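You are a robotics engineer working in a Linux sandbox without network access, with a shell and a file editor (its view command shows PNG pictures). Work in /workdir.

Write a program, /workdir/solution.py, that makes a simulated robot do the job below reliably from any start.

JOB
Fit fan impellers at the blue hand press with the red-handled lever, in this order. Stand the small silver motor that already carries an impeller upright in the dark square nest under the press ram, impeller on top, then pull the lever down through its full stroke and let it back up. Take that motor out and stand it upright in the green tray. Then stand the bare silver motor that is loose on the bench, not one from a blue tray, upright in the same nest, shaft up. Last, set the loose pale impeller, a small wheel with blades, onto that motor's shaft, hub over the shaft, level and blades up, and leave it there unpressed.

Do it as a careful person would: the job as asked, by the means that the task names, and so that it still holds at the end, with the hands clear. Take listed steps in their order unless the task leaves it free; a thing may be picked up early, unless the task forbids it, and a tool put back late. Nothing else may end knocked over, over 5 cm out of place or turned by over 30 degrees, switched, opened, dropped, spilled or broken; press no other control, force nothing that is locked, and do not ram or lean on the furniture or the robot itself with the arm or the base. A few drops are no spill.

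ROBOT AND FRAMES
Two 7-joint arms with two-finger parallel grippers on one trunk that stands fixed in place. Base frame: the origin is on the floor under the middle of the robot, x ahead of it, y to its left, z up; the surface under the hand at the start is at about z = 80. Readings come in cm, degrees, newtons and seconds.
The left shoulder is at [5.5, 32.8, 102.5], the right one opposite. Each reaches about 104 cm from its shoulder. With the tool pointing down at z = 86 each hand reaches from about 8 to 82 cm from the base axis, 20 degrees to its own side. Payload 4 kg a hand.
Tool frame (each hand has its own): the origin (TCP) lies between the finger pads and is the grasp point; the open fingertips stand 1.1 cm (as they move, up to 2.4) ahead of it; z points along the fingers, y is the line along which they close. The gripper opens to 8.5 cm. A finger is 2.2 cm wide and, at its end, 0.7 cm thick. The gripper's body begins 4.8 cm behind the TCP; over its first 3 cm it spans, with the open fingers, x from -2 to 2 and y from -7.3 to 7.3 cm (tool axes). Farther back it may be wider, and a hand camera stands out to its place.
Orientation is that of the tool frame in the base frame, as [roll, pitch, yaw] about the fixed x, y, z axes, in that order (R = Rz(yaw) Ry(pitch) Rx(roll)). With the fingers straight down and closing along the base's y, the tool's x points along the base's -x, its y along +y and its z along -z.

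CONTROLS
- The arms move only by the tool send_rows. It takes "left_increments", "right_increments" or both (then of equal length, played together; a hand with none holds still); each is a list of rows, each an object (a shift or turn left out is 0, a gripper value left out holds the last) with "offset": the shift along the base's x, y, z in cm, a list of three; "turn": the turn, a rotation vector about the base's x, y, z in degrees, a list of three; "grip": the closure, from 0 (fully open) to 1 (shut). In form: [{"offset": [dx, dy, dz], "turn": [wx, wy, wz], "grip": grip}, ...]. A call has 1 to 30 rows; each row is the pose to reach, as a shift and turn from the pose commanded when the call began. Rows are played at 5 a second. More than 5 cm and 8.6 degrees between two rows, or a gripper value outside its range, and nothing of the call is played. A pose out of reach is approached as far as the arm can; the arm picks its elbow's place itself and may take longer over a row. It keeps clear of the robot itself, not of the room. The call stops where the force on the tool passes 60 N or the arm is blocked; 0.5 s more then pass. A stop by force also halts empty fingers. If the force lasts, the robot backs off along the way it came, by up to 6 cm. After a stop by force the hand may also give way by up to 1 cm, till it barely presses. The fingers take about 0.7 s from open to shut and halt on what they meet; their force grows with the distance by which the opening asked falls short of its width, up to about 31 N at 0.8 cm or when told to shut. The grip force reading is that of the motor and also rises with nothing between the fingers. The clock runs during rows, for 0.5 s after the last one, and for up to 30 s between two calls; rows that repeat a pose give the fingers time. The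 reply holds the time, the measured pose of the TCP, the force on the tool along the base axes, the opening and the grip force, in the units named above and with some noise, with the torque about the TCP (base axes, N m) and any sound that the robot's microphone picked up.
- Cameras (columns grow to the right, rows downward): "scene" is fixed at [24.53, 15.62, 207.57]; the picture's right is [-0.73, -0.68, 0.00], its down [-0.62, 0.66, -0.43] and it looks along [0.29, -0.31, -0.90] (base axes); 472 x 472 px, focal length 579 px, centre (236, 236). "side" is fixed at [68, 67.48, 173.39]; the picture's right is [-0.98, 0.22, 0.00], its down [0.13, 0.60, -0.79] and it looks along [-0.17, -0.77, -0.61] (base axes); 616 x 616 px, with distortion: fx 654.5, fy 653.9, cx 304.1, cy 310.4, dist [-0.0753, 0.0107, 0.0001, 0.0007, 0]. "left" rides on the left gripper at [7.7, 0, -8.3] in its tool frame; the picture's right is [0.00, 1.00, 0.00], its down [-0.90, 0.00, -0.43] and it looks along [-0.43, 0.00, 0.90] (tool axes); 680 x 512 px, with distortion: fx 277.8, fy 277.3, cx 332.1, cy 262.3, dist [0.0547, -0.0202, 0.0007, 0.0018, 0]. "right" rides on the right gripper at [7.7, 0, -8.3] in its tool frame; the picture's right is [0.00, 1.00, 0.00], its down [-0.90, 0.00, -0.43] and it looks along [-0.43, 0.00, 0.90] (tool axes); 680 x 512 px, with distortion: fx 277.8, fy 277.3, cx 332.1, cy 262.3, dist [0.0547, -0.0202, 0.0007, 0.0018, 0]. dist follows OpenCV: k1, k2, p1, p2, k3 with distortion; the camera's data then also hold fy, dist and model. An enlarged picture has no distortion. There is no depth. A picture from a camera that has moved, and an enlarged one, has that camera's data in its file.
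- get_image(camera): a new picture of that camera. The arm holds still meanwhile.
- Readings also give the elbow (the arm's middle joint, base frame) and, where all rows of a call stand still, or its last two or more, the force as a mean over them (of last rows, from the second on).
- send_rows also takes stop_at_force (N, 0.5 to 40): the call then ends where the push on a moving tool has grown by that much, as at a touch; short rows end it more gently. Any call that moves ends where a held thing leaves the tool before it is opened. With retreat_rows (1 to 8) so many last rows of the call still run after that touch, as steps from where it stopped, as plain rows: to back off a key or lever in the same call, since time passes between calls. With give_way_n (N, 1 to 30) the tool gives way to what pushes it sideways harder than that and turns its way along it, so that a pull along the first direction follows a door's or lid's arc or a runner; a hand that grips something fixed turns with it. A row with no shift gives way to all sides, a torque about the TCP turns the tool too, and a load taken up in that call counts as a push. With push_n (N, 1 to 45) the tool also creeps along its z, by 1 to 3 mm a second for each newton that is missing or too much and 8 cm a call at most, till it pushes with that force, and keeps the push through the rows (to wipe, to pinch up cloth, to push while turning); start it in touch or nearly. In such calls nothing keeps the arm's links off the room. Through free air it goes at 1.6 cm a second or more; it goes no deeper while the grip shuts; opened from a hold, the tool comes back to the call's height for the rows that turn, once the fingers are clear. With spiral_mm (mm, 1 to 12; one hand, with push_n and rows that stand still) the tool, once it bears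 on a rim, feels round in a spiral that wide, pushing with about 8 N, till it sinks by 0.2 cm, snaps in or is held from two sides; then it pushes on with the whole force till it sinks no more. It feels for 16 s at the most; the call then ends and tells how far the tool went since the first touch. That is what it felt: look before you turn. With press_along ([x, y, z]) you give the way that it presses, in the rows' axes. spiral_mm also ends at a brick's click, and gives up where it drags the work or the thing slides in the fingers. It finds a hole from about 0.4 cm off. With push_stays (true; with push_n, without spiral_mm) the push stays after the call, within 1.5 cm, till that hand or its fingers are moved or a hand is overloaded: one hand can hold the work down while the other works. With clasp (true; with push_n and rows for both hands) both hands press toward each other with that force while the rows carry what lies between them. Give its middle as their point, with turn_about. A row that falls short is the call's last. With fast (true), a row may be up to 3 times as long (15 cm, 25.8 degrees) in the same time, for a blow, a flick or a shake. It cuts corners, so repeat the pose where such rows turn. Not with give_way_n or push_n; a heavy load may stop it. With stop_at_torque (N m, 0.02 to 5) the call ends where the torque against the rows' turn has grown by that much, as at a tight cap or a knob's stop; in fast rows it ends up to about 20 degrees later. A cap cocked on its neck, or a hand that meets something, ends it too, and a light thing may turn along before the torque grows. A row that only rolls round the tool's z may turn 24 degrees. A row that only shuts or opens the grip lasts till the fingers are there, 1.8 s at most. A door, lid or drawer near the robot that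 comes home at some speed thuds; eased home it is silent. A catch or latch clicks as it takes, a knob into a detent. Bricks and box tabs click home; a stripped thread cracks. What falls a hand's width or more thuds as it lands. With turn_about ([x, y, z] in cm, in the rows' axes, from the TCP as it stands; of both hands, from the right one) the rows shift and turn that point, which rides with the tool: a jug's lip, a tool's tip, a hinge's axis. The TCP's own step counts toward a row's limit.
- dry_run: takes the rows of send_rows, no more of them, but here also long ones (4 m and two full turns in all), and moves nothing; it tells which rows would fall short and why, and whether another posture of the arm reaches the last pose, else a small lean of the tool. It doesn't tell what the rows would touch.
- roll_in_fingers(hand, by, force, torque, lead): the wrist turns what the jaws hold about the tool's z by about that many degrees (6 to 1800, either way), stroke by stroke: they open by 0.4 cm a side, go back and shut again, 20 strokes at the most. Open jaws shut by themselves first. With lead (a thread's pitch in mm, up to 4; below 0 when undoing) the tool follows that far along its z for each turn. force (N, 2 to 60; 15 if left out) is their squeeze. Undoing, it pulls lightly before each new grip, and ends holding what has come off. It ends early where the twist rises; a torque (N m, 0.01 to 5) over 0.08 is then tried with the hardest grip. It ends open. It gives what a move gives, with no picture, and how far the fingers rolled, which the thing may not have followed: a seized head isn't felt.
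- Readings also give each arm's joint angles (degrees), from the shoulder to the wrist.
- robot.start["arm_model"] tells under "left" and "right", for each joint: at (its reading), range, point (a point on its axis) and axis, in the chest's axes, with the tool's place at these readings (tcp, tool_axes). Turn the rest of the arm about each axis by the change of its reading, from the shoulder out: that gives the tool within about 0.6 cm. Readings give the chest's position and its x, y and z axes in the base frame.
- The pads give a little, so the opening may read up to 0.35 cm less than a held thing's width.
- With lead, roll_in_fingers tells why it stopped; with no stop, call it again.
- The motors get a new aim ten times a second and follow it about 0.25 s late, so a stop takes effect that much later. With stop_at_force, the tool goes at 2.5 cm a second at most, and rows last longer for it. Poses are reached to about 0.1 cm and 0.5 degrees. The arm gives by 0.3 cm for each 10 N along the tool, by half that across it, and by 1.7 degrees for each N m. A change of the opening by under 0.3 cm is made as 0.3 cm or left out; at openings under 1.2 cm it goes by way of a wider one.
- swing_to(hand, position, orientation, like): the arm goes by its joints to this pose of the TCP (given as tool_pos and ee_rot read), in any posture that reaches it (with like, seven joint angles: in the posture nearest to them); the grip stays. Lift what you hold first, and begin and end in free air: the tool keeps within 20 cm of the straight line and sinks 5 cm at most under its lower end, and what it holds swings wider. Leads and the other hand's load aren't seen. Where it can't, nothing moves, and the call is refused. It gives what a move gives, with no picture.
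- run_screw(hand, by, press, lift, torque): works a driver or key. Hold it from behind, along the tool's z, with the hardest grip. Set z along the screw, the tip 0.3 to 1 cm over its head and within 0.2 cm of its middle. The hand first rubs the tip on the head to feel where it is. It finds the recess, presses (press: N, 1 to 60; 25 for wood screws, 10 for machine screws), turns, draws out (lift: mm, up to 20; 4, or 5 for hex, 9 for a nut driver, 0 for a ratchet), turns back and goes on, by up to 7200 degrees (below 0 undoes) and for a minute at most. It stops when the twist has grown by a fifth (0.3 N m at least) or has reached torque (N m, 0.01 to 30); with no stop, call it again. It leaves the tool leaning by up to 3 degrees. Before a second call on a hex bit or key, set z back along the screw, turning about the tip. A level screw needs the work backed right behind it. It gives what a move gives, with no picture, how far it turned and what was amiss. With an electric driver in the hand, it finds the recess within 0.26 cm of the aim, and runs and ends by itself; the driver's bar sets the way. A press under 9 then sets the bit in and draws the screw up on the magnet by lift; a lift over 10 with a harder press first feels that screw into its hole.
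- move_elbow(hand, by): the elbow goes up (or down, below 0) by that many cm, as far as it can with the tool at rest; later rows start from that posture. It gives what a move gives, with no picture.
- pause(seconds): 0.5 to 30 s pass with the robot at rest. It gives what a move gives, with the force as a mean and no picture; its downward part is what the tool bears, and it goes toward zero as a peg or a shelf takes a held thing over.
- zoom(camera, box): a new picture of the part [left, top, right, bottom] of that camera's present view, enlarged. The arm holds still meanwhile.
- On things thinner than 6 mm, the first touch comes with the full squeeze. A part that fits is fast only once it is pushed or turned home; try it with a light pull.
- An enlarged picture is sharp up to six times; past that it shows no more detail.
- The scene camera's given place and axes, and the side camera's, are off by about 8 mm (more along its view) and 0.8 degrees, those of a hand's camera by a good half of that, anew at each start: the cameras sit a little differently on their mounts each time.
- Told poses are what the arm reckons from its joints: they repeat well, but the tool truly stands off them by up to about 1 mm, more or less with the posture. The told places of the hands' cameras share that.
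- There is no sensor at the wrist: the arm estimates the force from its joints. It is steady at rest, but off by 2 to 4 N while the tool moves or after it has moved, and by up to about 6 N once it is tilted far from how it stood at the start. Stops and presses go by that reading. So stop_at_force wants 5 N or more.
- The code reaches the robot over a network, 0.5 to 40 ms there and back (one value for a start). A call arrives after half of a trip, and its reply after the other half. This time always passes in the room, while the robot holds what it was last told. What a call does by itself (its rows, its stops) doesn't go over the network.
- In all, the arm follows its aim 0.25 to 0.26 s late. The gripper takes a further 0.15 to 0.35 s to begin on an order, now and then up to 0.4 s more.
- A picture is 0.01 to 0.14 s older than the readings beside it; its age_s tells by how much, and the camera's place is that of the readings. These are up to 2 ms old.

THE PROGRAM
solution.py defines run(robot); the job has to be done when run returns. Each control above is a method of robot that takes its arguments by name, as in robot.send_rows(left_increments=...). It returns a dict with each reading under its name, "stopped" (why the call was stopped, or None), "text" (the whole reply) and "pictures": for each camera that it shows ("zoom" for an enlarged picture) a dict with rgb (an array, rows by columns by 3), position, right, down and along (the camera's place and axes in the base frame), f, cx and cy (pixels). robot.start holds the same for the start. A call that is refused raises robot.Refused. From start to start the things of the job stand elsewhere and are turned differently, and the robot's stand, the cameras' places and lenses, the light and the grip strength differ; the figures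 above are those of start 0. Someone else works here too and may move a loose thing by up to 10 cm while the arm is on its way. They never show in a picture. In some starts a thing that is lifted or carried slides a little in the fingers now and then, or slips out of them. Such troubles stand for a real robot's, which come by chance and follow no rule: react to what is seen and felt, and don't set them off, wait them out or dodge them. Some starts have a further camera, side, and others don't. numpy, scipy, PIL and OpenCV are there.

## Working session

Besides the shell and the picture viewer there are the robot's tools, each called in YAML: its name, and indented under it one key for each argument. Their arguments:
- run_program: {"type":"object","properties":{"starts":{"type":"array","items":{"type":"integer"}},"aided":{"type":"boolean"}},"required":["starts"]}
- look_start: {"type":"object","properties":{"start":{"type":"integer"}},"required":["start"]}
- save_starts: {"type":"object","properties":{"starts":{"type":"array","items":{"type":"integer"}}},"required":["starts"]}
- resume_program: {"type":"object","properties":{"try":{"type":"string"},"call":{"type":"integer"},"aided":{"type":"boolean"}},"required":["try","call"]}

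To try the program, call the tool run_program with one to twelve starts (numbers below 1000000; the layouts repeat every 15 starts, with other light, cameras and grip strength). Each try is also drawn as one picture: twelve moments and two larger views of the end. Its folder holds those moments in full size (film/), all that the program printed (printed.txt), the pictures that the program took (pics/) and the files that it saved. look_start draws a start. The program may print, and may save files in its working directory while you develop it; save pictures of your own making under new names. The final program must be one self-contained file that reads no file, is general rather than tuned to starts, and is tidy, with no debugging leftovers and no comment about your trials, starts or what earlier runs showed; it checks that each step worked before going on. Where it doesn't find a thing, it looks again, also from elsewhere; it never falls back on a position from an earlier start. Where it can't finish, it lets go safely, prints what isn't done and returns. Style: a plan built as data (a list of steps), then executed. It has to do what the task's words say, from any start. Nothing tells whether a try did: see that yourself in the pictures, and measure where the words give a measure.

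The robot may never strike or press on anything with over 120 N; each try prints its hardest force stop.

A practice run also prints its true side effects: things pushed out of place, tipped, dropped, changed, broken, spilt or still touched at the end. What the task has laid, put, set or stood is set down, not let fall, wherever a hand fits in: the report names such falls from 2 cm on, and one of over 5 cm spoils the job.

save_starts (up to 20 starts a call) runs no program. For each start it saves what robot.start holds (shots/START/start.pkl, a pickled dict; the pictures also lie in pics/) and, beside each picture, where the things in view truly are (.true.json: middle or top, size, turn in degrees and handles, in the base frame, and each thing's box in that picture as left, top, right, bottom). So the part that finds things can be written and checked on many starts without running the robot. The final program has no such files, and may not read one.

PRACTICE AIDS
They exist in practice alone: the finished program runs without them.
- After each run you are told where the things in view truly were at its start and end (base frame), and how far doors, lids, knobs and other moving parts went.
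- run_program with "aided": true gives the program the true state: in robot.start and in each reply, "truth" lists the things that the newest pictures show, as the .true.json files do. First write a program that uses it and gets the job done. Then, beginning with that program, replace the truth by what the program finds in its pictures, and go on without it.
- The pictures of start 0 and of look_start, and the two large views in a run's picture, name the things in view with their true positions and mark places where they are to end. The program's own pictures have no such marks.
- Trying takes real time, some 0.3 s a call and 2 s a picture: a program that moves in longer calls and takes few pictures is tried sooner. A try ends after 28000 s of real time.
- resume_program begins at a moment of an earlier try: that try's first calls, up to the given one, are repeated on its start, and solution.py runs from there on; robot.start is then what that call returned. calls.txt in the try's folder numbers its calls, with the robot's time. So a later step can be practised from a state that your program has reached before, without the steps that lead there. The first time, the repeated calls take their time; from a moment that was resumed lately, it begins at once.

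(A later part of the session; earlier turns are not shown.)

run_program:
  starts: [124,125,126,127,128,129,130,131,132,133,134,135]

```text
start 124: the program ran to its end; ended at 226 s after 143 calls; force stops 0; side effects: none; picture: runs/038_start124/film.png
truly, at the start (base frame, cm): motor with loose impeller middle [59.3, 27.4, 82.6], turned 174.0 degrees; arbor press nest top [68.0, 8.0, 83.8], turned -90.0 degrees; arbor press lever middle [74.5, 2.0, 116.3], turned to -0.0 degrees (shut 0.0, open 100.0); passed tray top [35.1, -25.1, 80.4], turned 153.0 degrees; untested small motor middle [43.4, -8.0, 82.6], turned -25.0 degrees; unchecked impeller middle [50.0, -0.7, 80.8], turned 171.0 degrees; passed tray middle [35.1, -25.1, 81.5], turned 153.0 degrees; motor reject tray middle [40.0, -47.8, 82.5], turned 0.0 degrees; motor tester ram middle [70.0, -25.0, 103.9], slid to 0.0 (shut 0.0, open 8.5); impeller middle [59.3, 27.4, 85.5], slid to 0.0 (shut 0.0, open 0.5); arbor press ram middle [68.0, 8.0, 106.5], slid to -0.0 (shut 0.0, open 6.0); motor tester power switch middle [67.5, -37.7, 84.8], turned to 0.0 degrees (shut 0.0, open 70.0); motor tester start button middle [68.1, -43.0, 84.5], slid to -0.0 (shut 0.0, open 0.4)
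truly, at the end (base frame, cm): motor with loose impeller middle [41.0, -32.0, 83.0], turned 162.0 degrees; arbor press nest top [68.0, 8.0, 83.8], turned -90.0 degrees; arbor press lever middle [74.5, 2.0, 116.3], turned to -0.0 degrees (shut 0.0, open 100.0); passed tray top [35.1, -25.1, 80.4], turned 153.0 degrees; untested small motor middle [68.0, 7.9, 86.4], turned 39.0 degrees; unchecked impeller middle [68.0, 7.9, 89.9], turned 149.0 degrees; arbor press ram middle [68.0, 8.0, 106.5], slid to 0.0 (shut 0.0, open 6.0); motor tester ram middle [70.0, -25.0, 103.9], slid to 0.0 (shut 0.0, open 8.5); motor bench tools drawer middle [42.0, -18.0, 69.0], slid to 0.0 (shut 0.0, open 35.2); passed tray middle [35.1, -25.1, 81.5], turned 153.0 degrees; to check tray middle [38.0, -72.8, 81.5], turned -90.0 degrees; impeller middle [41.0, -32.0, 85.4], slid to 0.5 (shut 0.0, open 0.5); motor reject tray middle [40.0, -47.8, 82.5], turned 0.0 degrees
truly, parts that move: arbor press lever turns from 0 (shut) to 100 (open) degrees: -0 at the start, -0 to 100 on the way, -0 at the end; motor tester ram slides from 0 (shut) to 85 (open) mm: 0 at the start, 0 to 0 on the way, 0 at the end; impeller slides from 0 (shut) to 5 (open) mm: 0 at the start, 0 to 5 on the way, 5 at the end; arbor press ram slides from 0 (shut) to 60 (open) mm: -0 at the start, -0 to 60 on the way, 0 at the end; motor tester power switch turns from 0 (shut) to 70 (open) degrees: 0 at the start, 0 to 0 on the way, 0 at the end; motor tester start button slides from 0 (shut) to 4 (open) mm: -0 at the start, -0 to -0 on the way, -0 at the end; impeller balancer power switch turns from 0 (shut) to 70 (open) degrees: 0 at the start, 0 to 0 on the way, 0 at the end; motor bench tools drawer slides from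 0 (shut) to 352 (open) mm: 0 at the start, 0 to 0 on the way, 0 at the end
The job is done.

start 125: the program ran to its end; ended at 228 s after 142 calls; force stops 0; side effects: none; picture: runs/038_start125/film.png
truly, at the start (base frame, cm): motor with loose impeller middle [60.0, 19.8, 82.6], turned -91.0 degrees; arbor press nest top [73.0, 13.0, 83.8], turned -90.0 degrees; arbor press lever middle [79.5, 7.0, 116.3], turned to -0.0 degrees (shut 0.0, open 100.0); passed tray top [36.9, -6.4, 80.4], turned 83.0 degrees; untested small motor middle [40.8, 12.5, 82.6], turned 114.0 degrees; unchecked impeller middle [54.9, -0.2, 80.8], turned 118.0 degrees; motor reject tray middle [45.0, -44.3, 82.5], turned 0.0 degrees; impeller middle [60.0, 19.8, 85.5], slid to 0.0 (shut 0.0, open 0.5); motor tester ram middle [75.0, -20.0, 103.9], slid to 0.0 (shut 0.0, open 8.5); arbor press ram middle [73.0, 13.0, 106.5], slid to -0.0 (shut 0.0, open 6.0); passed tray middle [36.9, -6.4, 81.5], turned 83.0 degrees
truly, at the end (base frame, cm): motor with loose impeller middle [33.9, -13.0, 83.0], turned 178.0 degrees; arbor press nest top [73.0, 13.0, 83.8], turned -90.0 degrees; arbor press lever middle [79.5, 7.0, 116.3], turned to -0.0 degrees (shut 0.0, open 100.0); passed tray top [36.9, -6.4, 80.4], turned 83.0 degrees; untested small motor middle [73.0, 13.0, 86.4], turned -162.0 degrees; unchecked impeller middle [72.9, 13.0, 89.9], turned -155.0 degrees; arbor press ram middle [73.0, 13.0, 106.5], slid to 0.0 (shut 0.0, open 6.0); passed tray middle [36.9, -6.4, 81.5], turned 83.0 degrees; motor tester ram middle [75.0, -20.0, 103.9], slid to 0.0 (shut 0.0, open 8.5); motor bench tools drawer middle [47.0, -13.0, 69.0], slid to 0.0 (shut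 0.0, open 35.2); impeller middle [33.9, -13.0, 85.4], slid to 0.5 (shut 0.0, open 0.5); to check tray middle [43.0, -69.3, 81.5], turned -90.0 degrees
truly, parts that move: arbor press lever turns from 0 (shut) to 100 (open) degrees: -0 at the start, -0 to 100 on the way, -0 at the end; impeller slides from 0 (shut) to 5 (open) mm: 0 at the start, 0 to 5 on the way, 5 at the end; motor tester ram slides from 0 (shut) to 85 (open) mm: 0 at the start, 0 to 0 on the way, 0 at the end; arbor press ram slides from 0 (shut) to 60 (open) mm: -0 at the start, -0 to 60 on the way, 0 at the end; impeller balancer power switch turns from 0 (shut) to 70 (open) degrees: 0 at the start, 0 to 0 on the way, 0 at the end; motor bench tools drawer slides from 0 (shut) to 352 (open) mm: 0 at the start, 0 to 0 on the way, 0 at the end; motor tester power switch turns from 0 (shut) to 70 (open) degrees: 0 at the start, 0 to 0 on the way, 0 at the end; motor tester start button slides from 0 (shut) to 4 (open) mm: -0 at the start, -0 to -0 on the way, -0 at the end
The job is done.

start 126: the program ran to its end; ended at 229 s after 142 calls; force stops 0; side effects: none; picture: runs/038_start126/film.png
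truly, at the start (base frame, cm): motor with loose impeller middle [55.2, 13.2, 82.6], turned -124.0 degrees; arbor press nest top [68.0, 8.0, 83.8], turned -90.0 degrees; arbor press lever middle [74.5, 2.0, 116.3], turned to -0.0 degrees (shut 0.0, open 100.0); passed tray top [43.4, -40.5, 80.4], turned -118.0 degrees; untested small motor middle [45.5, -2.4, 82.6], turned 126.0 degrees; unchecked impeller middle [44.8, -15.0, 80.8], turned -134.0 degrees; passed tray middle [43.4, -40.5, 81.5], turned -118.0 degrees; motor tester ram middle [70.0, -25.0, 103.9], slid to 0.0 (shut 0.0, open 8.5); impeller middle [55.2, 13.2, 85.5], slid to 0.0 (shut 0.0, open 0.5); arbor press ram middle [68.0, 8.0, 106.5], slid to -0.0 (shut 0.0, open 6.0); motor tester power switch middle [67.5, -37.7, 84.8], turned to 0.0 degrees (shut 0.0, open 70.0); motor tester start button middle [68.1, -43.0, 84.5], slid to -0.0 (shut 0.0, open 0.4); motor reject tray middle [40.0, -64.3, 82.5], turned 0.0 degrees
truly, at the end (base frame, cm): motor with loose impeller middle [44.6, -46.0, 83.0], turned -164.0 degrees; arbor press nest top [68.0, 8.0, 83.8], turned -90.0 degrees; arbor press lever middle [74.5, 2.0, 116.3], turned to -0.0 degrees (shut 0.0, open 100.0); passed tray top [43.4, -40.5, 80.4], turned -118.0 degrees; untested small motor middle [68.0, 7.9, 86.4], turned 91.0 degrees; unchecked impeller middle [68.0, 7.9, 89.9], turned -97.0 degrees; arbor press ram middle [68.0, 8.0, 106.5], slid to 0.0 (shut 0.0, open 6.0); motor tester ram middle [70.0, -25.0, 103.9], slid to 0.0 (shut 0.0, open 8.5); motor bench tools drawer middle [42.0, -18.0, 69.0], slid to 0.0 (shut 0.0, open 35.2); motor reject tray middle [40.0, -64.3, 82.5], turned 0.0 degrees; impeller middle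 [44.6, -46.0, 85.4], slid to 0.5 (shut 0.0, open 0.5)
truly, parts that move: arbor press lever turns from 0 (shut) to 100 (open) degrees: -0 at the start, -0 to 100 on the way, -0 at the end; motor tester ram slides from 0 (shut) to 85 (open) mm: 0 at the start, 0 to 0 on the way, 0 at the end; impeller slides from 0 (shut) to 5 (open) mm: 0 at the start, 0 to 5 on the way, 5 at the end; arbor press ram slides from 0 (shut) to 60 (open) mm: -0 at the start, -0 to 60 on the way, 0 at the end; motor tester power switch turns from 0 (shut) to 70 (open) degrees: 0 at the start, 0 to 0 on the way, 0 at the end; motor tester start button slides from 0 (shut) to 4 (open) mm: -0 at the start, -0 to -0 on the way, -0 at the end; impeller balancer power switch turns from 0 (shut) to 70 (open) degrees: 0 at the start, 0 to 0 on the way, 0 at the end; motor bench tools drawer slides from 0 (shut) to 352 (open) mm: 0 at the start, 0 to 0 on the way, 0 at the end
The job is done.

start 127: the program ran to its end; ended at 228 s after 144 calls; force stops 0; side effects: none; picture: runs/038_start127/film.png
truly, at the start (base frame, cm): motor with loose impeller middle [59.3, 14.0, 82.6], turned 149.0 degrees; arbor press nest top [73.0, 13.0, 83.8], turned -90.0 degrees; arbor press lever middle [79.5, 7.0, 116.3], turned to -0.0 degrees (shut 0.0, open 100.0); passed tray top [43.7, -15.3, 80.4], turned 135.0 degrees; untested small motor middle [66.4, -2.2, 82.6], turned -148.0 degrees; unchecked impeller middle [46.5, 4.6, 80.8], turned -154.0 degrees; motor reject tray middle [45.0, -41.9, 82.5], turned 0.0 degrees; passed tray middle [43.7, -15.3, 81.5], turned 135.0 degrees; impeller middle [59.3, 14.0, 85.5], slid to 0.0 (shut 0.0, open 0.5); motor tester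 ram middle [75.0, -20.0, 103.9], slid to 0.0 (shut 0.0, open 8.5); arbor press ram middle [73.0, 13.0, 106.5], slid to -0.0 (shut 0.0, open 6.0); motor tester power switch middle [72.5, -32.7, 84.8], turned to 0.0 degrees (shut 0.0, open 70.0)
truly, at the end (base frame, cm): motor with loose impeller middle [46.2, -20.7, 83.0], turned 129.0 degrees; arbor press nest top [73.0, 13.0, 83.8], turned -90.0 degrees; arbor press lever middle [79.5, 7.0, 116.3], turned to -0.0 degrees (shut 0.0, open 100.0); passed tray top [43.7, -15.3, 80.4], turned 135.0 degrees; untested small motor middle [73.1, 13.0, 86.4], turned -148.0 degrees; unchecked impeller middle [73.0, 13.1, 89.9], turned -78.0 degrees; arbor press ram middle [73.0, 13.0, 106.5], slid to 0.0 (shut 0.0, open 6.0); passed tray middle [43.7, -15.3, 81.5], turned 135.0 degrees; motor tester ram middle [75.0, -20.0, 103.9], slid to 0.0 (shut 0.0, open 8.5); impeller middle [46.2, -20.7, 85.4], slid to 0.5 (shut 0.0, open 0.5); motor bench tools drawer middle [47.0, -13.0, 69.0], slid to 0.0 (shut 0.0, open 35.2); to check tray middle [43.0, -66.9, 81.5], turned -90.0 degrees
truly, parts that move: arbor press lever turns from 0 (shut) to 100 (open) degrees: -0 at the start, -0 to 100 on the way, -0 at the end; impeller slides from 0 (shut) to 5 (open) mm: 0 at the start, 0 to 5 on the way, 5 at the end; motor tester ram slides from 0 (shut) to 85 (open) mm: 0 at the start, 0 to 0 on the way, 0 at the end; arbor press ram slides from 0 (shut) to 60 (open) mm: -0 at the start, -0 to 60 on the way, 0 at the end; motor tester power switch turns from 0 (shut) to 70 (open) degrees: 0 at the start, 0 to 0 on the way, 0 at the end; impeller balancer power switch turns from 0 (shut) to 70 (open) degrees: 0 at the start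, 0 to 0 on the way, 0 at the end; motor bench tools drawer slides from 0 (shut) to 352 (open) mm: 0 at the start, 0 to 0 on the way, 0 at the end; motor tester start button slides from 0 (shut) to 4 (open) mm: -0 at the start, -0 to -0 on the way, -0 at the end
The job is done.

start 128: the program ran to its end; ended at 272 s after 181 calls; force stops 0; side effects: none; picture: runs/038_start128/film.png
truly, at the start (base frame, cm): motor with loose impeller middle [56.9, 25.3, 82.6], turned 25.0 degrees; arbor press nest top [78.0, 8.0, 83.8], turned -90.0 degrees; arbor press lever middle [84.5, 2.0, 116.3], turned to -0.0 degrees (shut 0.0, open 100.0); passed tray top [45.7, -22.9, 80.4], turned 111.0 degrees; untested small motor middle [66.0, -7.3, 82.6], turned -16.0 degrees; unchecked impeller middle [49.9, -2.2, 80.8], turned -107.0 degrees; impeller middle [56.9, 25.3, 85.5], slid to 0.0 (shut 0.0, open 0.5); passed tray middle [45.7, -22.9, 81.5], turned 111.0 degrees; motor reject tray middle [50.0, -45.7, 82.5], turned 0.0 degrees; motor tester ram middle [80.0, -25.0, 103.9], slid to 0.0 (shut 0.0, open 8.5)
truly, at the end (base frame, cm): arbor press nest top [78.0, 8.0, 83.8], turned -90.0 degrees; arbor press lever middle [84.5, 2.0, 116.3], turned to -0.0 degrees (shut 0.0, open 100.0); passed tray top [45.7, -22.9, 80.4], turned 111.0 degrees; untested small motor middle [78.0, 7.9, 86.4], turned 4.0 degrees; unchecked impeller middle [78.0, 8.0, 89.9], turned -77.0 degrees; arbor press ram middle [78.0, 8.0, 106.5], slid to 0.0 (shut 0.0, open 6.0); motor tester ram middle [80.0, -25.0, 103.9], slid to 0.0 (shut 0.0, open 8.5); motor bench tools drawer middle [52.0, -18.0, 69.0], slid to 0.0 (shut 0.0, open 35.2); passed tray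 middle [45.7, -22.9, 81.5], turned 111.0 degrees; impeller middle [45.9, -28.7, 85.4], slid to 0.5 (shut 0.0, open 0.5)
truly, parts that move: arbor press lever turns from 0 (shut) to 100 (open) degrees: -0 at the start, -0 to 99.9 on the way, -0 at the end; impeller slides from 0 (shut) to 5 (open) mm: 0 at the start, 0 to 5 on the way, 5 at the end; motor tester ram slides from 0 (shut) to 85 (open) mm: 0 at the start, 0 to 0 on the way, 0 at the end; arbor press ram slides from 0 (shut) to 60 (open) mm: -0 at the start, -0 to 59.9 on the way, 0 at the end; motor bench tools drawer slides from 0 (shut) to 352 (open) mm: 0 at the start, 0 to 0 on the way, 0 at the end; motor tester power switch turns from 0 (shut) to 70 (open) degrees: 0 at the start, 0 to 0 on the way, 0 at the end; motor tester start button slides from 0 (shut) to 4 (open) mm: -0 at the start, -0 to -0 on the way, -0 at the end
Trouble while trying to set the loose impeller on its shaft: the arm was stopped: stopped in row 19 (left hand): the held thing left the tool; the commanded pose is now the measured one.
Trouble while trying to set the loose impeller on its shaft: the arm was stopped: stopped in row 10 (left hand): the held thing left the tool; the commanded pose is now the measured one.
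The job is done.

start 129: the program ran to its end; ended at 255 s after 162 calls; force stops 0; side effects: none; picture: runs/038_start129/film.png
truly, at the start (base frame, cm): motor with loose impeller middle [65.9, 39.8, 82.6], turned 89.0 degrees; arbor press nest top [73.0, 23.0, 83.8], turned -90.0 degrees; arbor press lever middle [79.5, 17.0, 116.3], turned to -0.0 degrees (shut 0.0, open 100.0); passed tray top [58.1, -25.7, 80.4], turned -22.0 degrees; untested small motor middle [58.6, 11.6, 82.6], turned 174.0 degrees; unchecked impeller middle [48.7, 13.7, 80.8], turned 11.0 degrees; motor reject tray middle [45.0, -50.3, 82.5], turned 0.0 degrees; arbor press ram middle [73.0, 23.0, 106.5], slid to -0.0 (shut 0.0, open 6.0); passed tray middle [58.1, -25.7, 81.5], turned -22.0 degrees; impeller middle [65.9, 39.8, 85.5], slid to 0.0 (shut 0.0, open 0.5); impeller balancer power switch middle [56.5, -56.0, 84.0], turned to 0.0 degrees (shut 0.0, open 70.0)
truly, at the end (base frame, cm): motor with loose impeller middle [64.4, -26.3, 83.0], turned 70.0 degrees; arbor press nest top [73.0, 23.0, 83.8], turned -90.0 degrees; arbor press lever middle [79.5, 17.0, 116.3], turned to -0.0 degrees (shut 0.0, open 100.0); passed tray top [58.1, -25.7, 80.4], turned -22.0 degrees; untested small motor middle [73.0, 22.9, 86.4], turned -151.0 degrees; unchecked impeller middle [73.0, 22.9, 89.9], turned -15.0 degrees; arbor press ram middle [73.0, 23.0, 106.5], slid to 0.0 (shut 0.0, open 6.0); motor tester ram middle [75.0, -10.0, 103.9], slid to 0.0 (shut 0.0, open 8.5); motor bench tools drawer middle [47.0, -3.0, 69.0], slid to 0.0 (shut 0.0, open 35.2); to check tray middle [43.0, -75.3, 81.5], turned -90.0 degrees; motor reject tray middle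 [45.0, -50.3, 82.5], turned 0.0 degrees
truly, parts that move: arbor press lever turns from 0 (shut) to 100 (open) degrees: -0 at the start, -0 to 100 on the way, -0 at the end; arbor press ram slides from 0 (shut) to 60 (open) mm: -0 at the start, -0 to 60 on the way, 0 at the end; impeller slides from 0 (shut) to 5 (open) mm: 0 at the start, 0 to 5 on the way, 5 at the end; impeller balancer power switch turns from 0 (shut) to 70 (open) degrees: 0 at the start, 0 to 0 on the way, 0 at the end; motor tester ram slides from 0 (shut) to 85 (open) mm: 0 at the start, 0 to 0 on the way, 0 at the end; motor bench tools drawer slides from 0 (shut) to 352 (open) mm: 0 at the start, 0 to 0 on the way, 0 at the end; motor tester power switch turns from 0 (shut) to 70 (open) degrees: 0 at the start, 0 to 0 on the way, 0 at the end; motor tester start button slides from 0 (shut) to 4 (open) mm: -0 at the start, -0 to -0 on the way, -0 at the end
Trouble while trying to stand the bare motor in the nest: the arm was stopped: stopped in row 7 (left hand): the held thing left the tool; the commanded pose is now the measured one.
The job is done.

start 130: the program ran to its end; ended at 234 s after 148 calls; force stops 0; side effects: none; picture: runs/038_start130/film.png
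truly, at the start (base frame, cm): motor with loose impeller middle [53.3, 8.0, 82.6], turned 56.0 degrees; arbor press nest top [68.0, 8.0, 83.8], turned -90.0 degrees; arbor press lever middle [74.5, 2.0, 116.3], turned to -0.0 degrees (shut 0.0, open 100.0); passed tray top [49.6, -43.7, 80.4], turned -164.0 degrees; untested small motor middle [34.4, -13.2, 82.6], turned -100.0 degrees; unchecked impeller middle [51.3, -14.2, 80.8], turned 22.0 degrees; motor tester ram middle [70.0, -25.0, 103.9], slid to 0.0 (shut 0.0, open 8.5); passed tray middle [49.6, -43.7, 81.5], turned -164.0 degrees; arbor press ram middle [68.0, 8.0, 106.5], slid to -0.0 (shut 0.0, open 6.0); impeller middle [53.3, 8.0, 85.5], slid to 0.0 (shut 0.0, open 0.5); motor tester power switch middle [67.5, -37.7, 84.8], turned to 0.0 degrees (shut 0.0, open 70.0); motor tester start button middle [68.1, -43.0, 84.5], slid to -0.0 (shut 0.0, open 0.4); motor reject tray middle [40.0, -64.4, 82.5], turned 0.0 degrees
truly, at the end (base frame, cm): motor with loose impeller middle [56.4, -36.9, 83.0], turned 38.0 degrees; arbor press nest top [68.0, 8.0, 83.8], turned -90.0 degrees; arbor press lever middle [74.5, 2.0, 116.3], turned to -0.0 degrees (shut 0.0, open 100.0); passed tray top [49.6, -43.7, 80.4], turned -164.0 degrees; untested small motor middle [68.0, 8.0, 86.4], turned -25.0 degrees; unchecked impeller middle [68.0, 8.0, 89.9], turned 34.0 degrees; arbor press ram middle [68.0, 8.0, 106.5], slid to 0.0 (shut 0.0, open 6.0); motor tester ram middle [70.0, -25.0, 103.9], slid to 0.0 (shut 0.0, open 8.5); motor bench tools drawer middle [42.0, -18.0, 69.0], slid to 0.0 (shut 0.0, open 35.2); motor reject tray middle [40.0, -64.4, 82.5], turned 0.0 degrees
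truly, parts that move: arbor press lever turns from 0 (shut) to 100 (open) degrees: -0 at the start, -0 to 100 on the way, -0 at the end; motor tester ram slides from 0 (shut) to 85 (open) mm: 0 at the start, 0 to 0 on the way, 0 at the end; arbor press ram slides from 0 (shut) to 60 (open) mm: -0 at the start, -0 to 60 on the way, 0 at the end; impeller slides from 0 (shut) to 5 (open) mm: 0 at the start, 0 to 5 on the way, 5 at the end; motor tester power switch turns from 0 (shut) to 70 (open) degrees: 0 at the start, 0 to 0 on the way, 0 at the end; motor tester start button slides from 0 (shut) to 4 (open) mm: -0 at the start, -0 to -0 on the way, -0 at the end; impeller balancer power switch turns from 0 (shut) to 70 (open) degrees: 0 at the start, 0 to 0 on the way, 0 at the end; motor bench tools drawer slides from 0 (shut) to 352 (open) mm: 0 at the start, 0 to 0 on the way, 0 at the end
The job is done.

start 131: the program ran to its end; ended at 224 s after 142 calls; force stops 0; side effects: none; picture: runs/038_start131/film.png
truly, at the start (base frame, cm): motor with loose impeller middle [54.9, 22.8, 82.6], turned 72.0 degrees; arbor press nest top [68.0, 8.0, 83.8], turned -90.0 degrees; arbor press lever middle [74.5, 2.0, 116.3], turned to -0.0 degrees (shut 0.0, open 100.0); passed tray top [39.5, -21.6, 80.4], turned 87.0 degrees; untested small motor middle [54.5, 16.0, 82.6], turned -14.0 degrees; unchecked impeller middle [40.7, -1.4, 80.8], turned 124.0 degrees; impeller middle [54.9, 22.8, 85.5], slid to 0.0 (shut 0.0, open 0.5); motor reject tray middle [40.0, -47.3, 82.5], turned 0.0 degrees; passed tray middle [39.5, -21.6, 81.5], turned 87.0 degrees; motor tester ram middle [70.0, -25.0, 103.9], slid to 0.0 (shut 0.0, open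 8.5); arbor press ram middle [68.0, 8.0, 106.5], slid to -0.0 (shut 0.0, open 6.0); motor tester power switch middle [67.5, -37.7, 84.8], turned to 0.0 degrees (shut 0.0, open 70.0); motor tester start button middle [68.1, -43.0, 84.5], slid to -0.0 (shut 0.0, open 0.4)
truly, at the end (base frame, cm): motor with loose impeller middle [42.8, -26.1, 83.0], turned 63.0 degrees; arbor press nest top [68.0, 8.0, 83.8], turned -90.0 degrees; arbor press lever middle [74.5, 2.0, 116.3], turned to -0.0 degrees (shut 0.0, open 100.0); passed tray top [39.5, -21.6, 80.4], turned 87.0 degrees; untested small motor middle [68.0, 7.8, 86.4], turned -24.0 degrees; unchecked impeller middle [68.0, 7.8, 89.9], turned -159.0 degrees; arbor press ram middle [68.0, 8.0, 106.5], slid to 0.0 (shut 0.0, open 6.0); passed tray middle [39.5, -21.6, 81.5], turned 87.0 degrees; motor tester ram middle [70.0, -25.0, 103.9], slid to 0.0 (shut 0.0, open 8.5); impeller middle [42.8, -26.1, 85.4], slid to 0.5 (shut 0.0, open 0.5); motor bench tools drawer middle [42.0, -18.0, 69.0], slid to 0.0 (shut 0.0, open 35.2); to check tray middle [38.0, -72.3, 81.5], turned -90.0 degrees; motor reject tray middle [40.0, -47.3, 82.5], turned 0.0 degrees
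truly, parts that move: arbor press lever turns from 0 (shut) to 100 (open) degrees: -0 at the start, -0 to 100 on the way, -0 at the end; impeller slides from 0 (shut) to 5 (open) mm: 0 at the start, 0 to 5 on the way, 5 at the end; motor tester ram slides from 0 (shut) to 85 (open) mm: 0 at the start, 0 to 0 on the way, 0 at the end; arbor press ram slides from 0 (shut) to 60 (open) mm: -0 at the start, -0 to 60 on the way, 0 at the end; motor tester power switch turns from 0 (shut) to 70 (open) degrees: 0 at the start, 0 to 0 on the way, 0 at the end; motor tester start button slides from 0 (shut) to 4 (open) mm: -0 at the start, -0 to -0 on the way, -0 at the end; impeller balancer power switch turns from 0 (shut) to 70 (open) degrees: 0 at the start, 0 to 0 on the way, 0 at the end; motor bench tools drawer slides from 0 (shut) to 352 (open) mm: 0 at the start, 0 to 0 on the way, 0 at the end
The job is done.

start 132: the program ran to its end; ended at 280 s after 171 calls; force stops 0; side effects: none; picture: runs/038_start132/film.png
truly, at the start (base frame, cm): motor with loose impeller middle [48.7, 25.9, 82.6], turned 24.0 degrees; arbor press nest top [68.0, 13.0, 83.8], turned -90.0 degrees; arbor press lever middle [74.5, 7.0, 116.3], turned to -0.0 degrees (shut 0.0, open 100.0); passed tray top [41.3, -24.1, 80.4], turned -95.0 degrees; untested small motor middle [51.1, 32.9, 82.6], turned -143.0 degrees; unchecked impeller middle [41.4, -5.9, 80.8], turned -26.0 degrees; impeller middle [48.7, 25.9, 85.5], slid to 0.0 (shut 0.0, open 0.5); passed tray middle [41.3, -24.1, 81.5], turned -95.0 degrees; motor reject tray middle [40.0, -46.2, 82.5], turned 0.0 degrees; motor tester ram middle [70.0, -20.0, 103.9], slid to 0.0 (shut 0.0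, open 8.5); arbor press ram middle [68.0, 13.0, 106.5], slid to -0.0 (shut 0.0, open 6.0); motor tester power switch middle [67.5, -32.7, 84.8], turned to 0.0 degrees (shut 0.0, open 70.0); motor tester start button middle [68.1, -38.0, 84.5], slid to -0.0 (shut 0.0, open 0.4)
truly, at the end (base frame, cm): motor with loose impeller middle [44.5, -28.6, 83.0], turned -39.0 degrees; arbor press nest top [68.0, 13.0, 83.8], turned -90.0 degrees; arbor press lever middle [74.5, 7.0, 116.3], turned to -0.0 degrees (shut 0.0, open 100.0); passed tray top [41.3, -24.1, 80.4], turned -95.0 degrees; untested small motor middle [67.9, 13.0, 86.4], turned -168.0 degrees; unchecked impeller middle [67.9, 13.0, 89.9], turned 46.0 degrees; arbor press ram middle [68.0, 13.0, 106.5], slid to 0.0 (shut 0.0, open 6.0); motor tester ram middle [70.0, -20.0, 103.9], slid to 0.0 (shut 0.0, open 8.5); to check tray middle [38.0, -71.2, 81.5], turned -90.0 degrees; motor bench tools drawer middle [42.0, -13.0, 69.0], slid to 0.0 (shut 0.0, open 35.2); motor reject tray middle [40.0, -46.2, 82.5], turned 0.0 degrees; passed tray middle [41.3, -24.1, 81.5], turned -95.0 degrees
truly, parts that move: arbor press lever turns from 0 (shut) to 100 (open) degrees: -0 at the start, -0 to 100 on the way, -0 at the end; impeller slides from 0 (shut) to 5 (open) mm: 0 at the start, 0 to 5 on the way, 5 at the end; motor tester ram slides from 0 (shut) to 85 (open) mm: 0 at the start, 0 to 0 on the way, 0 at the end; arbor press ram slides from 0 (shut) to 60 (open) mm: -0 at the start, -0 to 60 on the way, 0 at the end; motor tester power switch turns from 0 (shut) to 70 (open) degrees: 0 at the start, 0 to 0 on the way, 0 at the end; motor tester start button slides from 0 (shut) to 4 (open) mm: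 -0 at the start, -0 to -0 on the way, -0 at the end; impeller balancer power switch turns from 0 (shut) to 70 (open) degrees: 0 at the start, 0 to 0 on the way, 0 at the end; motor bench tools drawer slides from 0 (shut) to 352 (open) mm: 0 at the start, 0 to 0 on the way, 0 at the end
The job is done.

start 133: the program ran to its end; ended at 240 s after 153 calls; force stops 0; side effects: none; picture: runs/038_start133/film.png
truly, at the start (base frame, cm): motor with loose impeller middle [69.9, 17.5, 82.6], turned 60.0 degrees; arbor press nest top [78.0, 18.0, 83.8], turned -90.0 degrees; arbor press lever middle [84.5, 12.0, 116.3], turned to -0.0 degrees (shut 0.0, open 100.0); passed tray top [46.5, -20.0, 80.4], turned -168.0 degrees; untested small motor middle [63.2, 6.7, 82.6], turned -164.0 degrees; unchecked impeller middle [54.9, 1.1, 80.8], turned 97.0 degrees; motor reject tray middle [50.0, -41.2, 82.5], turned 0.0 degrees; passed tray middle [46.5, -20.0, 81.5], turned -168.0 degrees; arbor press ram middle [78.0, 18.0, 106.5], slid to -0.0 (shut 0.0, open 6.0)
truly, at the end (base frame, cm): motor with loose impeller middle [54.7, -17.6, 83.0], turned 57.0 degrees; arbor press nest top [78.0, 18.0, 83.8], turned -90.0 degrees; arbor press lever middle [84.5, 12.0, 116.3], turned to -0.0 degrees (shut 0.0, open 100.0); passed tray top [46.5, -20.0, 80.4], turned -169.0 degrees; untested small motor middle [78.0, 18.0, 86.4], turned -163.0 degrees; unchecked impeller middle [78.0, 18.1, 89.9], turned 99.0 degrees; arbor press ram middle [78.0, 18.0, 106.5], slid to 0.0 (shut 0.0, open 6.0); motor tester ram middle [80.0, -15.0, 103.9], slid to 0.0 (shut 0.0, open 8.5); motor bench tools drawer middle [52.0, -8.0, 69.0], slid to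 0.0 (shut 0.0, open 35.2); impeller middle [54.7, -17.6, 85.4], slid to 0.5 (shut 0.0, open 0.5)
truly, parts that move: arbor press lever turns from 0 (shut) to 100 (open) degrees: -0 at the start, -0 to 99.9 on the way, -0 at the end; arbor press ram slides from 0 (shut) to 60 (open) mm: -0 at the start, -0 to 60 on the way, 0 at the end; impeller balancer power switch turns from 0 (shut) to 70 (open) degrees: 0 at the start, 0 to 0 on the way, 0 at the end; impeller slides from 0 (shut) to 5 (open) mm: 0 at the start, 0 to 5 on the way, 5 at the end; motor bench tools drawer slides from 0 (shut) to 352 (open) mm: 0 at the start, 0 to 0 on the way, 0 at the end; motor tester ram slides from 0 (shut) to 85 (open) mm: 0 at the start, 0 to 0 on the way, 0 at the end; motor tester power switch turns from 0 (shut) to 70 (open) degrees: 0 at the start, 0 to 0 on the way, 0 at the end; motor tester start button slides from 0 (shut) to 4 (open) mm: -0 at the start, -0 to -0 on the way, -0 at the end
The job is done.

start 134: the program ran to its end; ended at 238 s after 147 calls; force stops 0; side effects: none; picture: runs/038_start134/film.png
truly, at the start (base frame, cm): motor with loose impeller middle [66.6, 20.7, 82.6], turned -122.0 degrees; arbor press nest top [83.0, 13.0, 83.8], turned -90.0 degrees; arbor press lever middle [89.5, 7.0, 116.3], turned to -0.0 degrees (shut 0.0, open 100.0); passed tray top [57.6, -26.4, 80.4], turned 14.0 degrees; untested small motor middle [54.6, 21.7, 82.6], turned 120.0 degrees; unchecked impeller middle [54.6, -9.0, 80.8], turned 91.0 degrees; passed tray middle [57.6, -26.4, 81.5], turned 14.0 degrees; motor reject tray middle [58.4, -52.0, 82.5], turned 0.0 degrees; impeller middle [66.6, 20.7, 85.5], slid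 to 0.0 (shut 0.0, open 0.5)
truly, at the end (base frame, cm): motor with loose impeller middle [66.2, -26.6, 83.0], turned -156.0 degrees; arbor press nest top [83.0, 13.0, 83.8], turned -90.0 degrees; arbor press lever middle [89.5, 7.0, 116.3], turned to -0.0 degrees (shut 0.0, open 100.0); passed tray top [57.6, -26.4, 80.4], turned 14.0 degrees; untested small motor middle [83.0, 12.9, 86.4], turned 116.0 degrees; unchecked impeller middle [82.9, 13.0, 89.9], turned 93.0 degrees; arbor press ram middle [83.0, 13.0, 106.5], slid to 0.0 (shut 0.0, open 6.0); motor tester ram middle [85.0, -20.0, 103.9], slid to 0.0 (shut 0.0, open 8.5); motor bench tools drawer middle [57.0, -13.0, 69.0], slid to 0.0 (shut 0.0, open 35.2); impeller middle [66.2, -26.6, 85.4], slid to 0.5 (shut 0.0, open 0.5); passed tray middle [57.6, -26.4, 81.5], turned 14.0 degrees
truly, parts that move: arbor press lever turns from 0 (shut) to 100 (open) degrees: -0 at the start, -0 to 99.9 on the way, -0 at the end; impeller slides from 0 (shut) to 5 (open) mm: 0 at the start, 0 to 5 on the way, 5 at the end; arbor press ram slides from 0 (shut) to 60 (open) mm: -0 at the start, -0 to 59.9 on the way, 0 at the end; motor bench tools drawer slides from 0 (shut) to 352 (open) mm: 0 at the start, 0 to 0 on the way, 0 at the end; motor tester ram slides from 0 (shut) to 85 (open) mm: 0 at the start, 0 to 0 on the way, 0 at the end; motor tester power switch turns from 0 (shut) to 70 (open) degrees: 0 at the start, 0 to 0 on the way, 0 at the end; motor tester start button slides from 0 (shut) to 4 (open) mm: -0 at the start, -0 to -0 on the way, -0 at the end; impeller balancer power switch turns from 0 (shut) to 70 (open) degrees: 0 at the start, 0 to 0 on the way, 0 at the end
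The job is done.

start 135: the program ran to its end; ended at 438 s after 273 calls; force stops 0; side effects: none; picture: runs/038_start135/film.png
truly, at the start (base frame, cm): motor with loose impeller middle [56.9, 0.5, 82.6], turned 3.0 degrees; arbor press nest top [68.0, 3.0, 83.8], turned -90.0 degrees; arbor press lever middle [74.5, -3.0, 116.3], turned to -0.0 degrees (shut 0.0, open 100.0); passed tray top [49.2, -45.5, 80.4], turned -92.0 degrees; untested small motor middle [47.2, -18.0, 82.6], turned 145.0 degrees; unchecked impeller middle [40.6, -13.8, 80.8], turned 82.0 degrees; motor tester ram middle [70.0, -30.0, 103.9], slid to 0.0 (shut 0.0, open 8.5); passed tray middle [49.2, -45.5, 81.5], turned -92.0 degrees; motor tester power switch middle [67.5, -42.7, 84.8], turned to 0.0 degrees (shut 0.0, open 70.0); arbor press ram middle [68.0, 3.0, 106.5], slid to -0.0 (shut 0.0, open 6.0); motor tester start button middle [68.1, -48.0, 84.5], slid to -0.0 (shut 0.0, open 0.4)
truly, at the end (base frame, cm): motor with loose impeller middle [51.2, -49.8, 83.0], turned -50.0 degrees; arbor press nest top [68.0, 3.0, 83.8], turned -90.0 degrees; arbor press lever middle [74.5, -3.0, 116.3], turned to -0.0 degrees (shut 0.0, open 100.0); passed tray top [49.2, -45.5, 80.4], turned -92.0 degrees; untested small motor middle [68.0, 3.1, 86.4], turned -166.0 degrees; unchecked impeller middle [67.9, 3.0, 89.9], turned 156.0 degrees; arbor press ram middle [68.0, 3.0, 106.5], slid to 0.0 (shut 0.0, open 6.0); motor tester ram middle [70.0, -30.0, 103.9], slid to 0.0 (shut 0.0, open 8.5); motor bench tools drawer middle [42.0, -23.0, 69.0], slid to 0.0 (shut 0.0, open 35.2); motor reject tray middle [40.0, -68.3, 82.5], turned 0.0 degrees
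truly, parts that move: arbor press lever turns from 0 (shut) to 100 (open) degrees: -0 at the start, -0 to 100 on the way, -0 at the end; motor tester ram slides from 0 (shut) to 85 (open) mm: 0 at the start, 0 to 0 on the way, 0 at the end; motor tester power switch turns from 0 (shut) to 70 (open) degrees: 0 at the start, 0 to 0 on the way, 0 at the end; arbor press ram slides from 0 (shut) to 60 (open) mm: -0 at the start, -0 to 60 on the way, 0 at the end; motor tester start button slides from 0 (shut) to 4 (open) mm: -0 at the start, -0 to -0 on the way, -0 at the end; impeller balancer power switch turns from 0 (shut) to 70 (open) degrees: 0 at the start, 0 to 0 on the way, 0 at the end; impeller slides from 0 (shut) to 5 (open) mm: 0 at the start, 0 to 5 on the way, 5 at the end; motor bench tools drawer slides from 0 (shut) to 352 (open) mm: 0 at the start, 0 to 0 on the way, 0 at the end
Trouble while trying to stand the bare motor in the nest: the bare motor hangs askew in the fingers.
Trouble while trying to stand the bare motor in the nest: the arm was stopped: stopped in row 10 (left hand): the held thing left the tool; the commanded pose is now the measured one.
The job is done.
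```

```bash
cd /workdir && for s in 128 135; do echo == $s; grep -n -E "TROUBLE|STOP|TAKEN|DONE|fallen|>>" runs/038_start$s/log.txt | cut -c1-220; done; echo == 133; grep -n -E "tray|>>" runs/038_start133/log.txt | cut -c1-160
```

```text
== 128
13:30 DONE look over the bench
16:59 TAKEN motor with the loose impeller 70 2.70 2.73
24:82 DONE stand the motor that carries an impeller in the nest
28:104 >> heard: thud
34:126 DONE pull the lever through its stroke and let it back up
37:137 TAKEN pressed motor 70 2.55 2.73
47:162 DONE stand that motor in the green tray
50:174 TAKEN bare motor 70 2.75 2.73
58:195 DONE stand the bare motor in the nest
62:208 TAKEN impeller 66 2.05 5.08
63:212 STOP stopped in row 19 (left hand): the held thing left the tool; the commanded pose is now the measured one 1 [63.25 8.56 83.84] 2.44
64:212 TROUBLE the arm was stopped: stopped in row 19 (left hand): the held thing left the tool; the commanded pose is now the measured one [63.25 8.56 83.84 -19.32] 66.10 2.44 ['move', 'put', 'carry', 'follow', 'follow'
71:228 TAKEN impeller 66 2.05 5.17
72:231 STOP stopped in row 10 (left hand): the held thing left the tool; the commanded pose is now the measured one 1 [68.42 8.51 87.16] 3.40
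73:231 TROUBLE the arm was stopped: stopped in row 10 (left hand): the held thing left the tool; the commanded pose is now the measured one [68.42 8.51 87.16 -4.07] 66.10 3.40 ['move', 'put', 'carry', 'follow', 'follow']
80:246 TAKEN impeller 66 2.05 5.04
91:271 DONE set the loose impeller on its shaft
92:272 DONE take the hand away
== 135
13:31 DONE look over the bench
16:60 TAKEN motor with the loose impeller 70 2.70 2.67
24:82 DONE stand the motor that carries an impeller in the nest
28:105 >> heard: thud
34:129 DONE pull the lever through its stroke and let it back up
37:140 TAKEN pressed motor 70 2.55 2.73
47:164 DONE stand that motor in the green tray
51:176 TAKEN bare motor 70 2.75 2.67
54:183 TROUBLE the bare motor hangs askew in the fingers [66.87 2.97 89.58 5.09] 69.70 2.64 ['move', 'put', 'set_down']
61:208 candidate fallen bare motor 0.68 [80.00 -24.00 80.13]
62:210 fallen bare motor 0.49 [81.19 -21.00 81.24] -177.52 -2.67
63:210 candidate fallen bare motor 0.67 [62.75 -12.00 80.13]
64:211 fallen bare motor 0.79 [64.60 -12.12 81.20] -0.10 2.49
65:211 candidate fallen bare motor 0.64 [76.50 -36.75 80.13]
66:213 fallen bare motor 0.47 [77.02 -34.74 81.00] -89.20 -0.77
67:213    snapped fallen bare motor [64.47 -12.12 80.03]
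68:218 fallen bare motor 0.76 [64.52 -12.12 81.36] 0.20 2.68
69:218 candidate fallen bare motor 0.71 [85.25 -23.50 80.13]
70:220 fallen bare motor 0.46 [83.10 -20.90 81.33] 2.26 4.12
71:220 candidate fallen bare motor 0.70 [82.25 -23.75 80.13]
72:222 fallen bare motor 0.47 [79.46 -20.93 81.34] -178.04 -1.87
73:222    snapped fallen bare motor [64.49 -12.12 80.03]
74:228 TAKEN fallen bare motor 66 2.27 2.73
75:230 STOP stopped in row 10 (left hand): the held thing left the tool; the commanded pose is now the measured one 1 [56.12 -8.38 84.78] 0.00
76:230 TROUBLE the arm was stopped: stopped in row 10 (left hand): the held thing left the tool; the commanded pose is now the measured one [56.12 -8.38 84.78 15.93] 65.80 0.00 ['move', 'put', 'carry', 'follow', 'follow'
78:234 candidate fallen bare motor 0.81 [83.75 -3.50 80.13]
79:236 fallen bare motor 0.54 [81.49 -3.64 81.49] 3.32 7.02
80:236 candidate fallen bare motor 0.78 [83.25 -23.75 80.13]
81:239 fallen bare motor 0.46 [80.89 -20.80 81.54] -176.36 -4.72
82:239 candidate fallen bare motor 0.76 [61.00 -10.25 80.13]
83:241 fallen bare motor 0.76 [60.64 -10.31 81.05] 8.41 2.59
84:241    snapped fallen bare motor [60.41 -10.31 80.03]
85:248 fallen bare motor 0.78 [60.46 -10.31 81.37] 8.16 2.87
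86:248 candidate fallen bare motor 0.70 [85.75 -23.75 80.13]
87:253 fallen bare motor 0.47 [88.27 -26.50 81.90] -80.91 -1.10
88:253 candidate fallen bare motor 0.67 [77.00 23.50 80.13]
89:254 fallen bare motor 0.44 [78.20 27.19 80.40] 76.43 -6.89
90:254 candidate fallen bare motor 0.67 [80.50 -24.00 80.13]
91:256 fallen bare motor 0.47 [79.39 -21.26 80.80] -177.52 -2.60
92:256    snapped fallen bare motor [60.44 -10.32 80.03]
93:263 TAKEN fallen bare motor 66 2.27 2.67
100:279 fallen bare motor 0.76 [48.38 4.70 81.25] 41.07 2.46
101:279 candidate fallen bare motor 0.87 [84.25 -3.75 80.13]
102:281 fallen bare motor 0.57 [87.17 -1.44 81.65] 86.92 -0.98
103:281 candidate fallen bare motor 0.85 [76.50 -2.75 83.63]
104:285 fallen bare motor 0.51 [79.21 -1.29 84.77] 87.89 -0.22
105:285 candidate fallen bare motor 0.79 [70.75 24.25 80.13]
106:290 fallen bare motor 0.49 [70.85 25.96 82.30] 80.07 -5.78
107:290    snapped fallen bare motor [48.33 4.66 80.03]
108:312 fallen bare motor 0.84 [48.40 4.64 81.32] 40.80 0.13
109:312    snapped fallen bare motor [48.48 4.70 80.03]
111:318 TAKEN fallen bare motor -26 2.85 2.67
123:369 TAKEN bare motor 70 2.75 2.73
131:389 DONE stand the bare motor in the nest
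135:403 TAKEN impeller 66 2.05 5.13
147:436 DONE set the loose impeller on its shaft
148:438 DONE take the hand away
== 133
12:32 tray 0.87 0.67 [46.49 -19.98 80.06] 11.52
28:101 >> heard: thud
49:156 DONE stand that motor in the green tray
63:196 tray check 0.52 0.13 19
```

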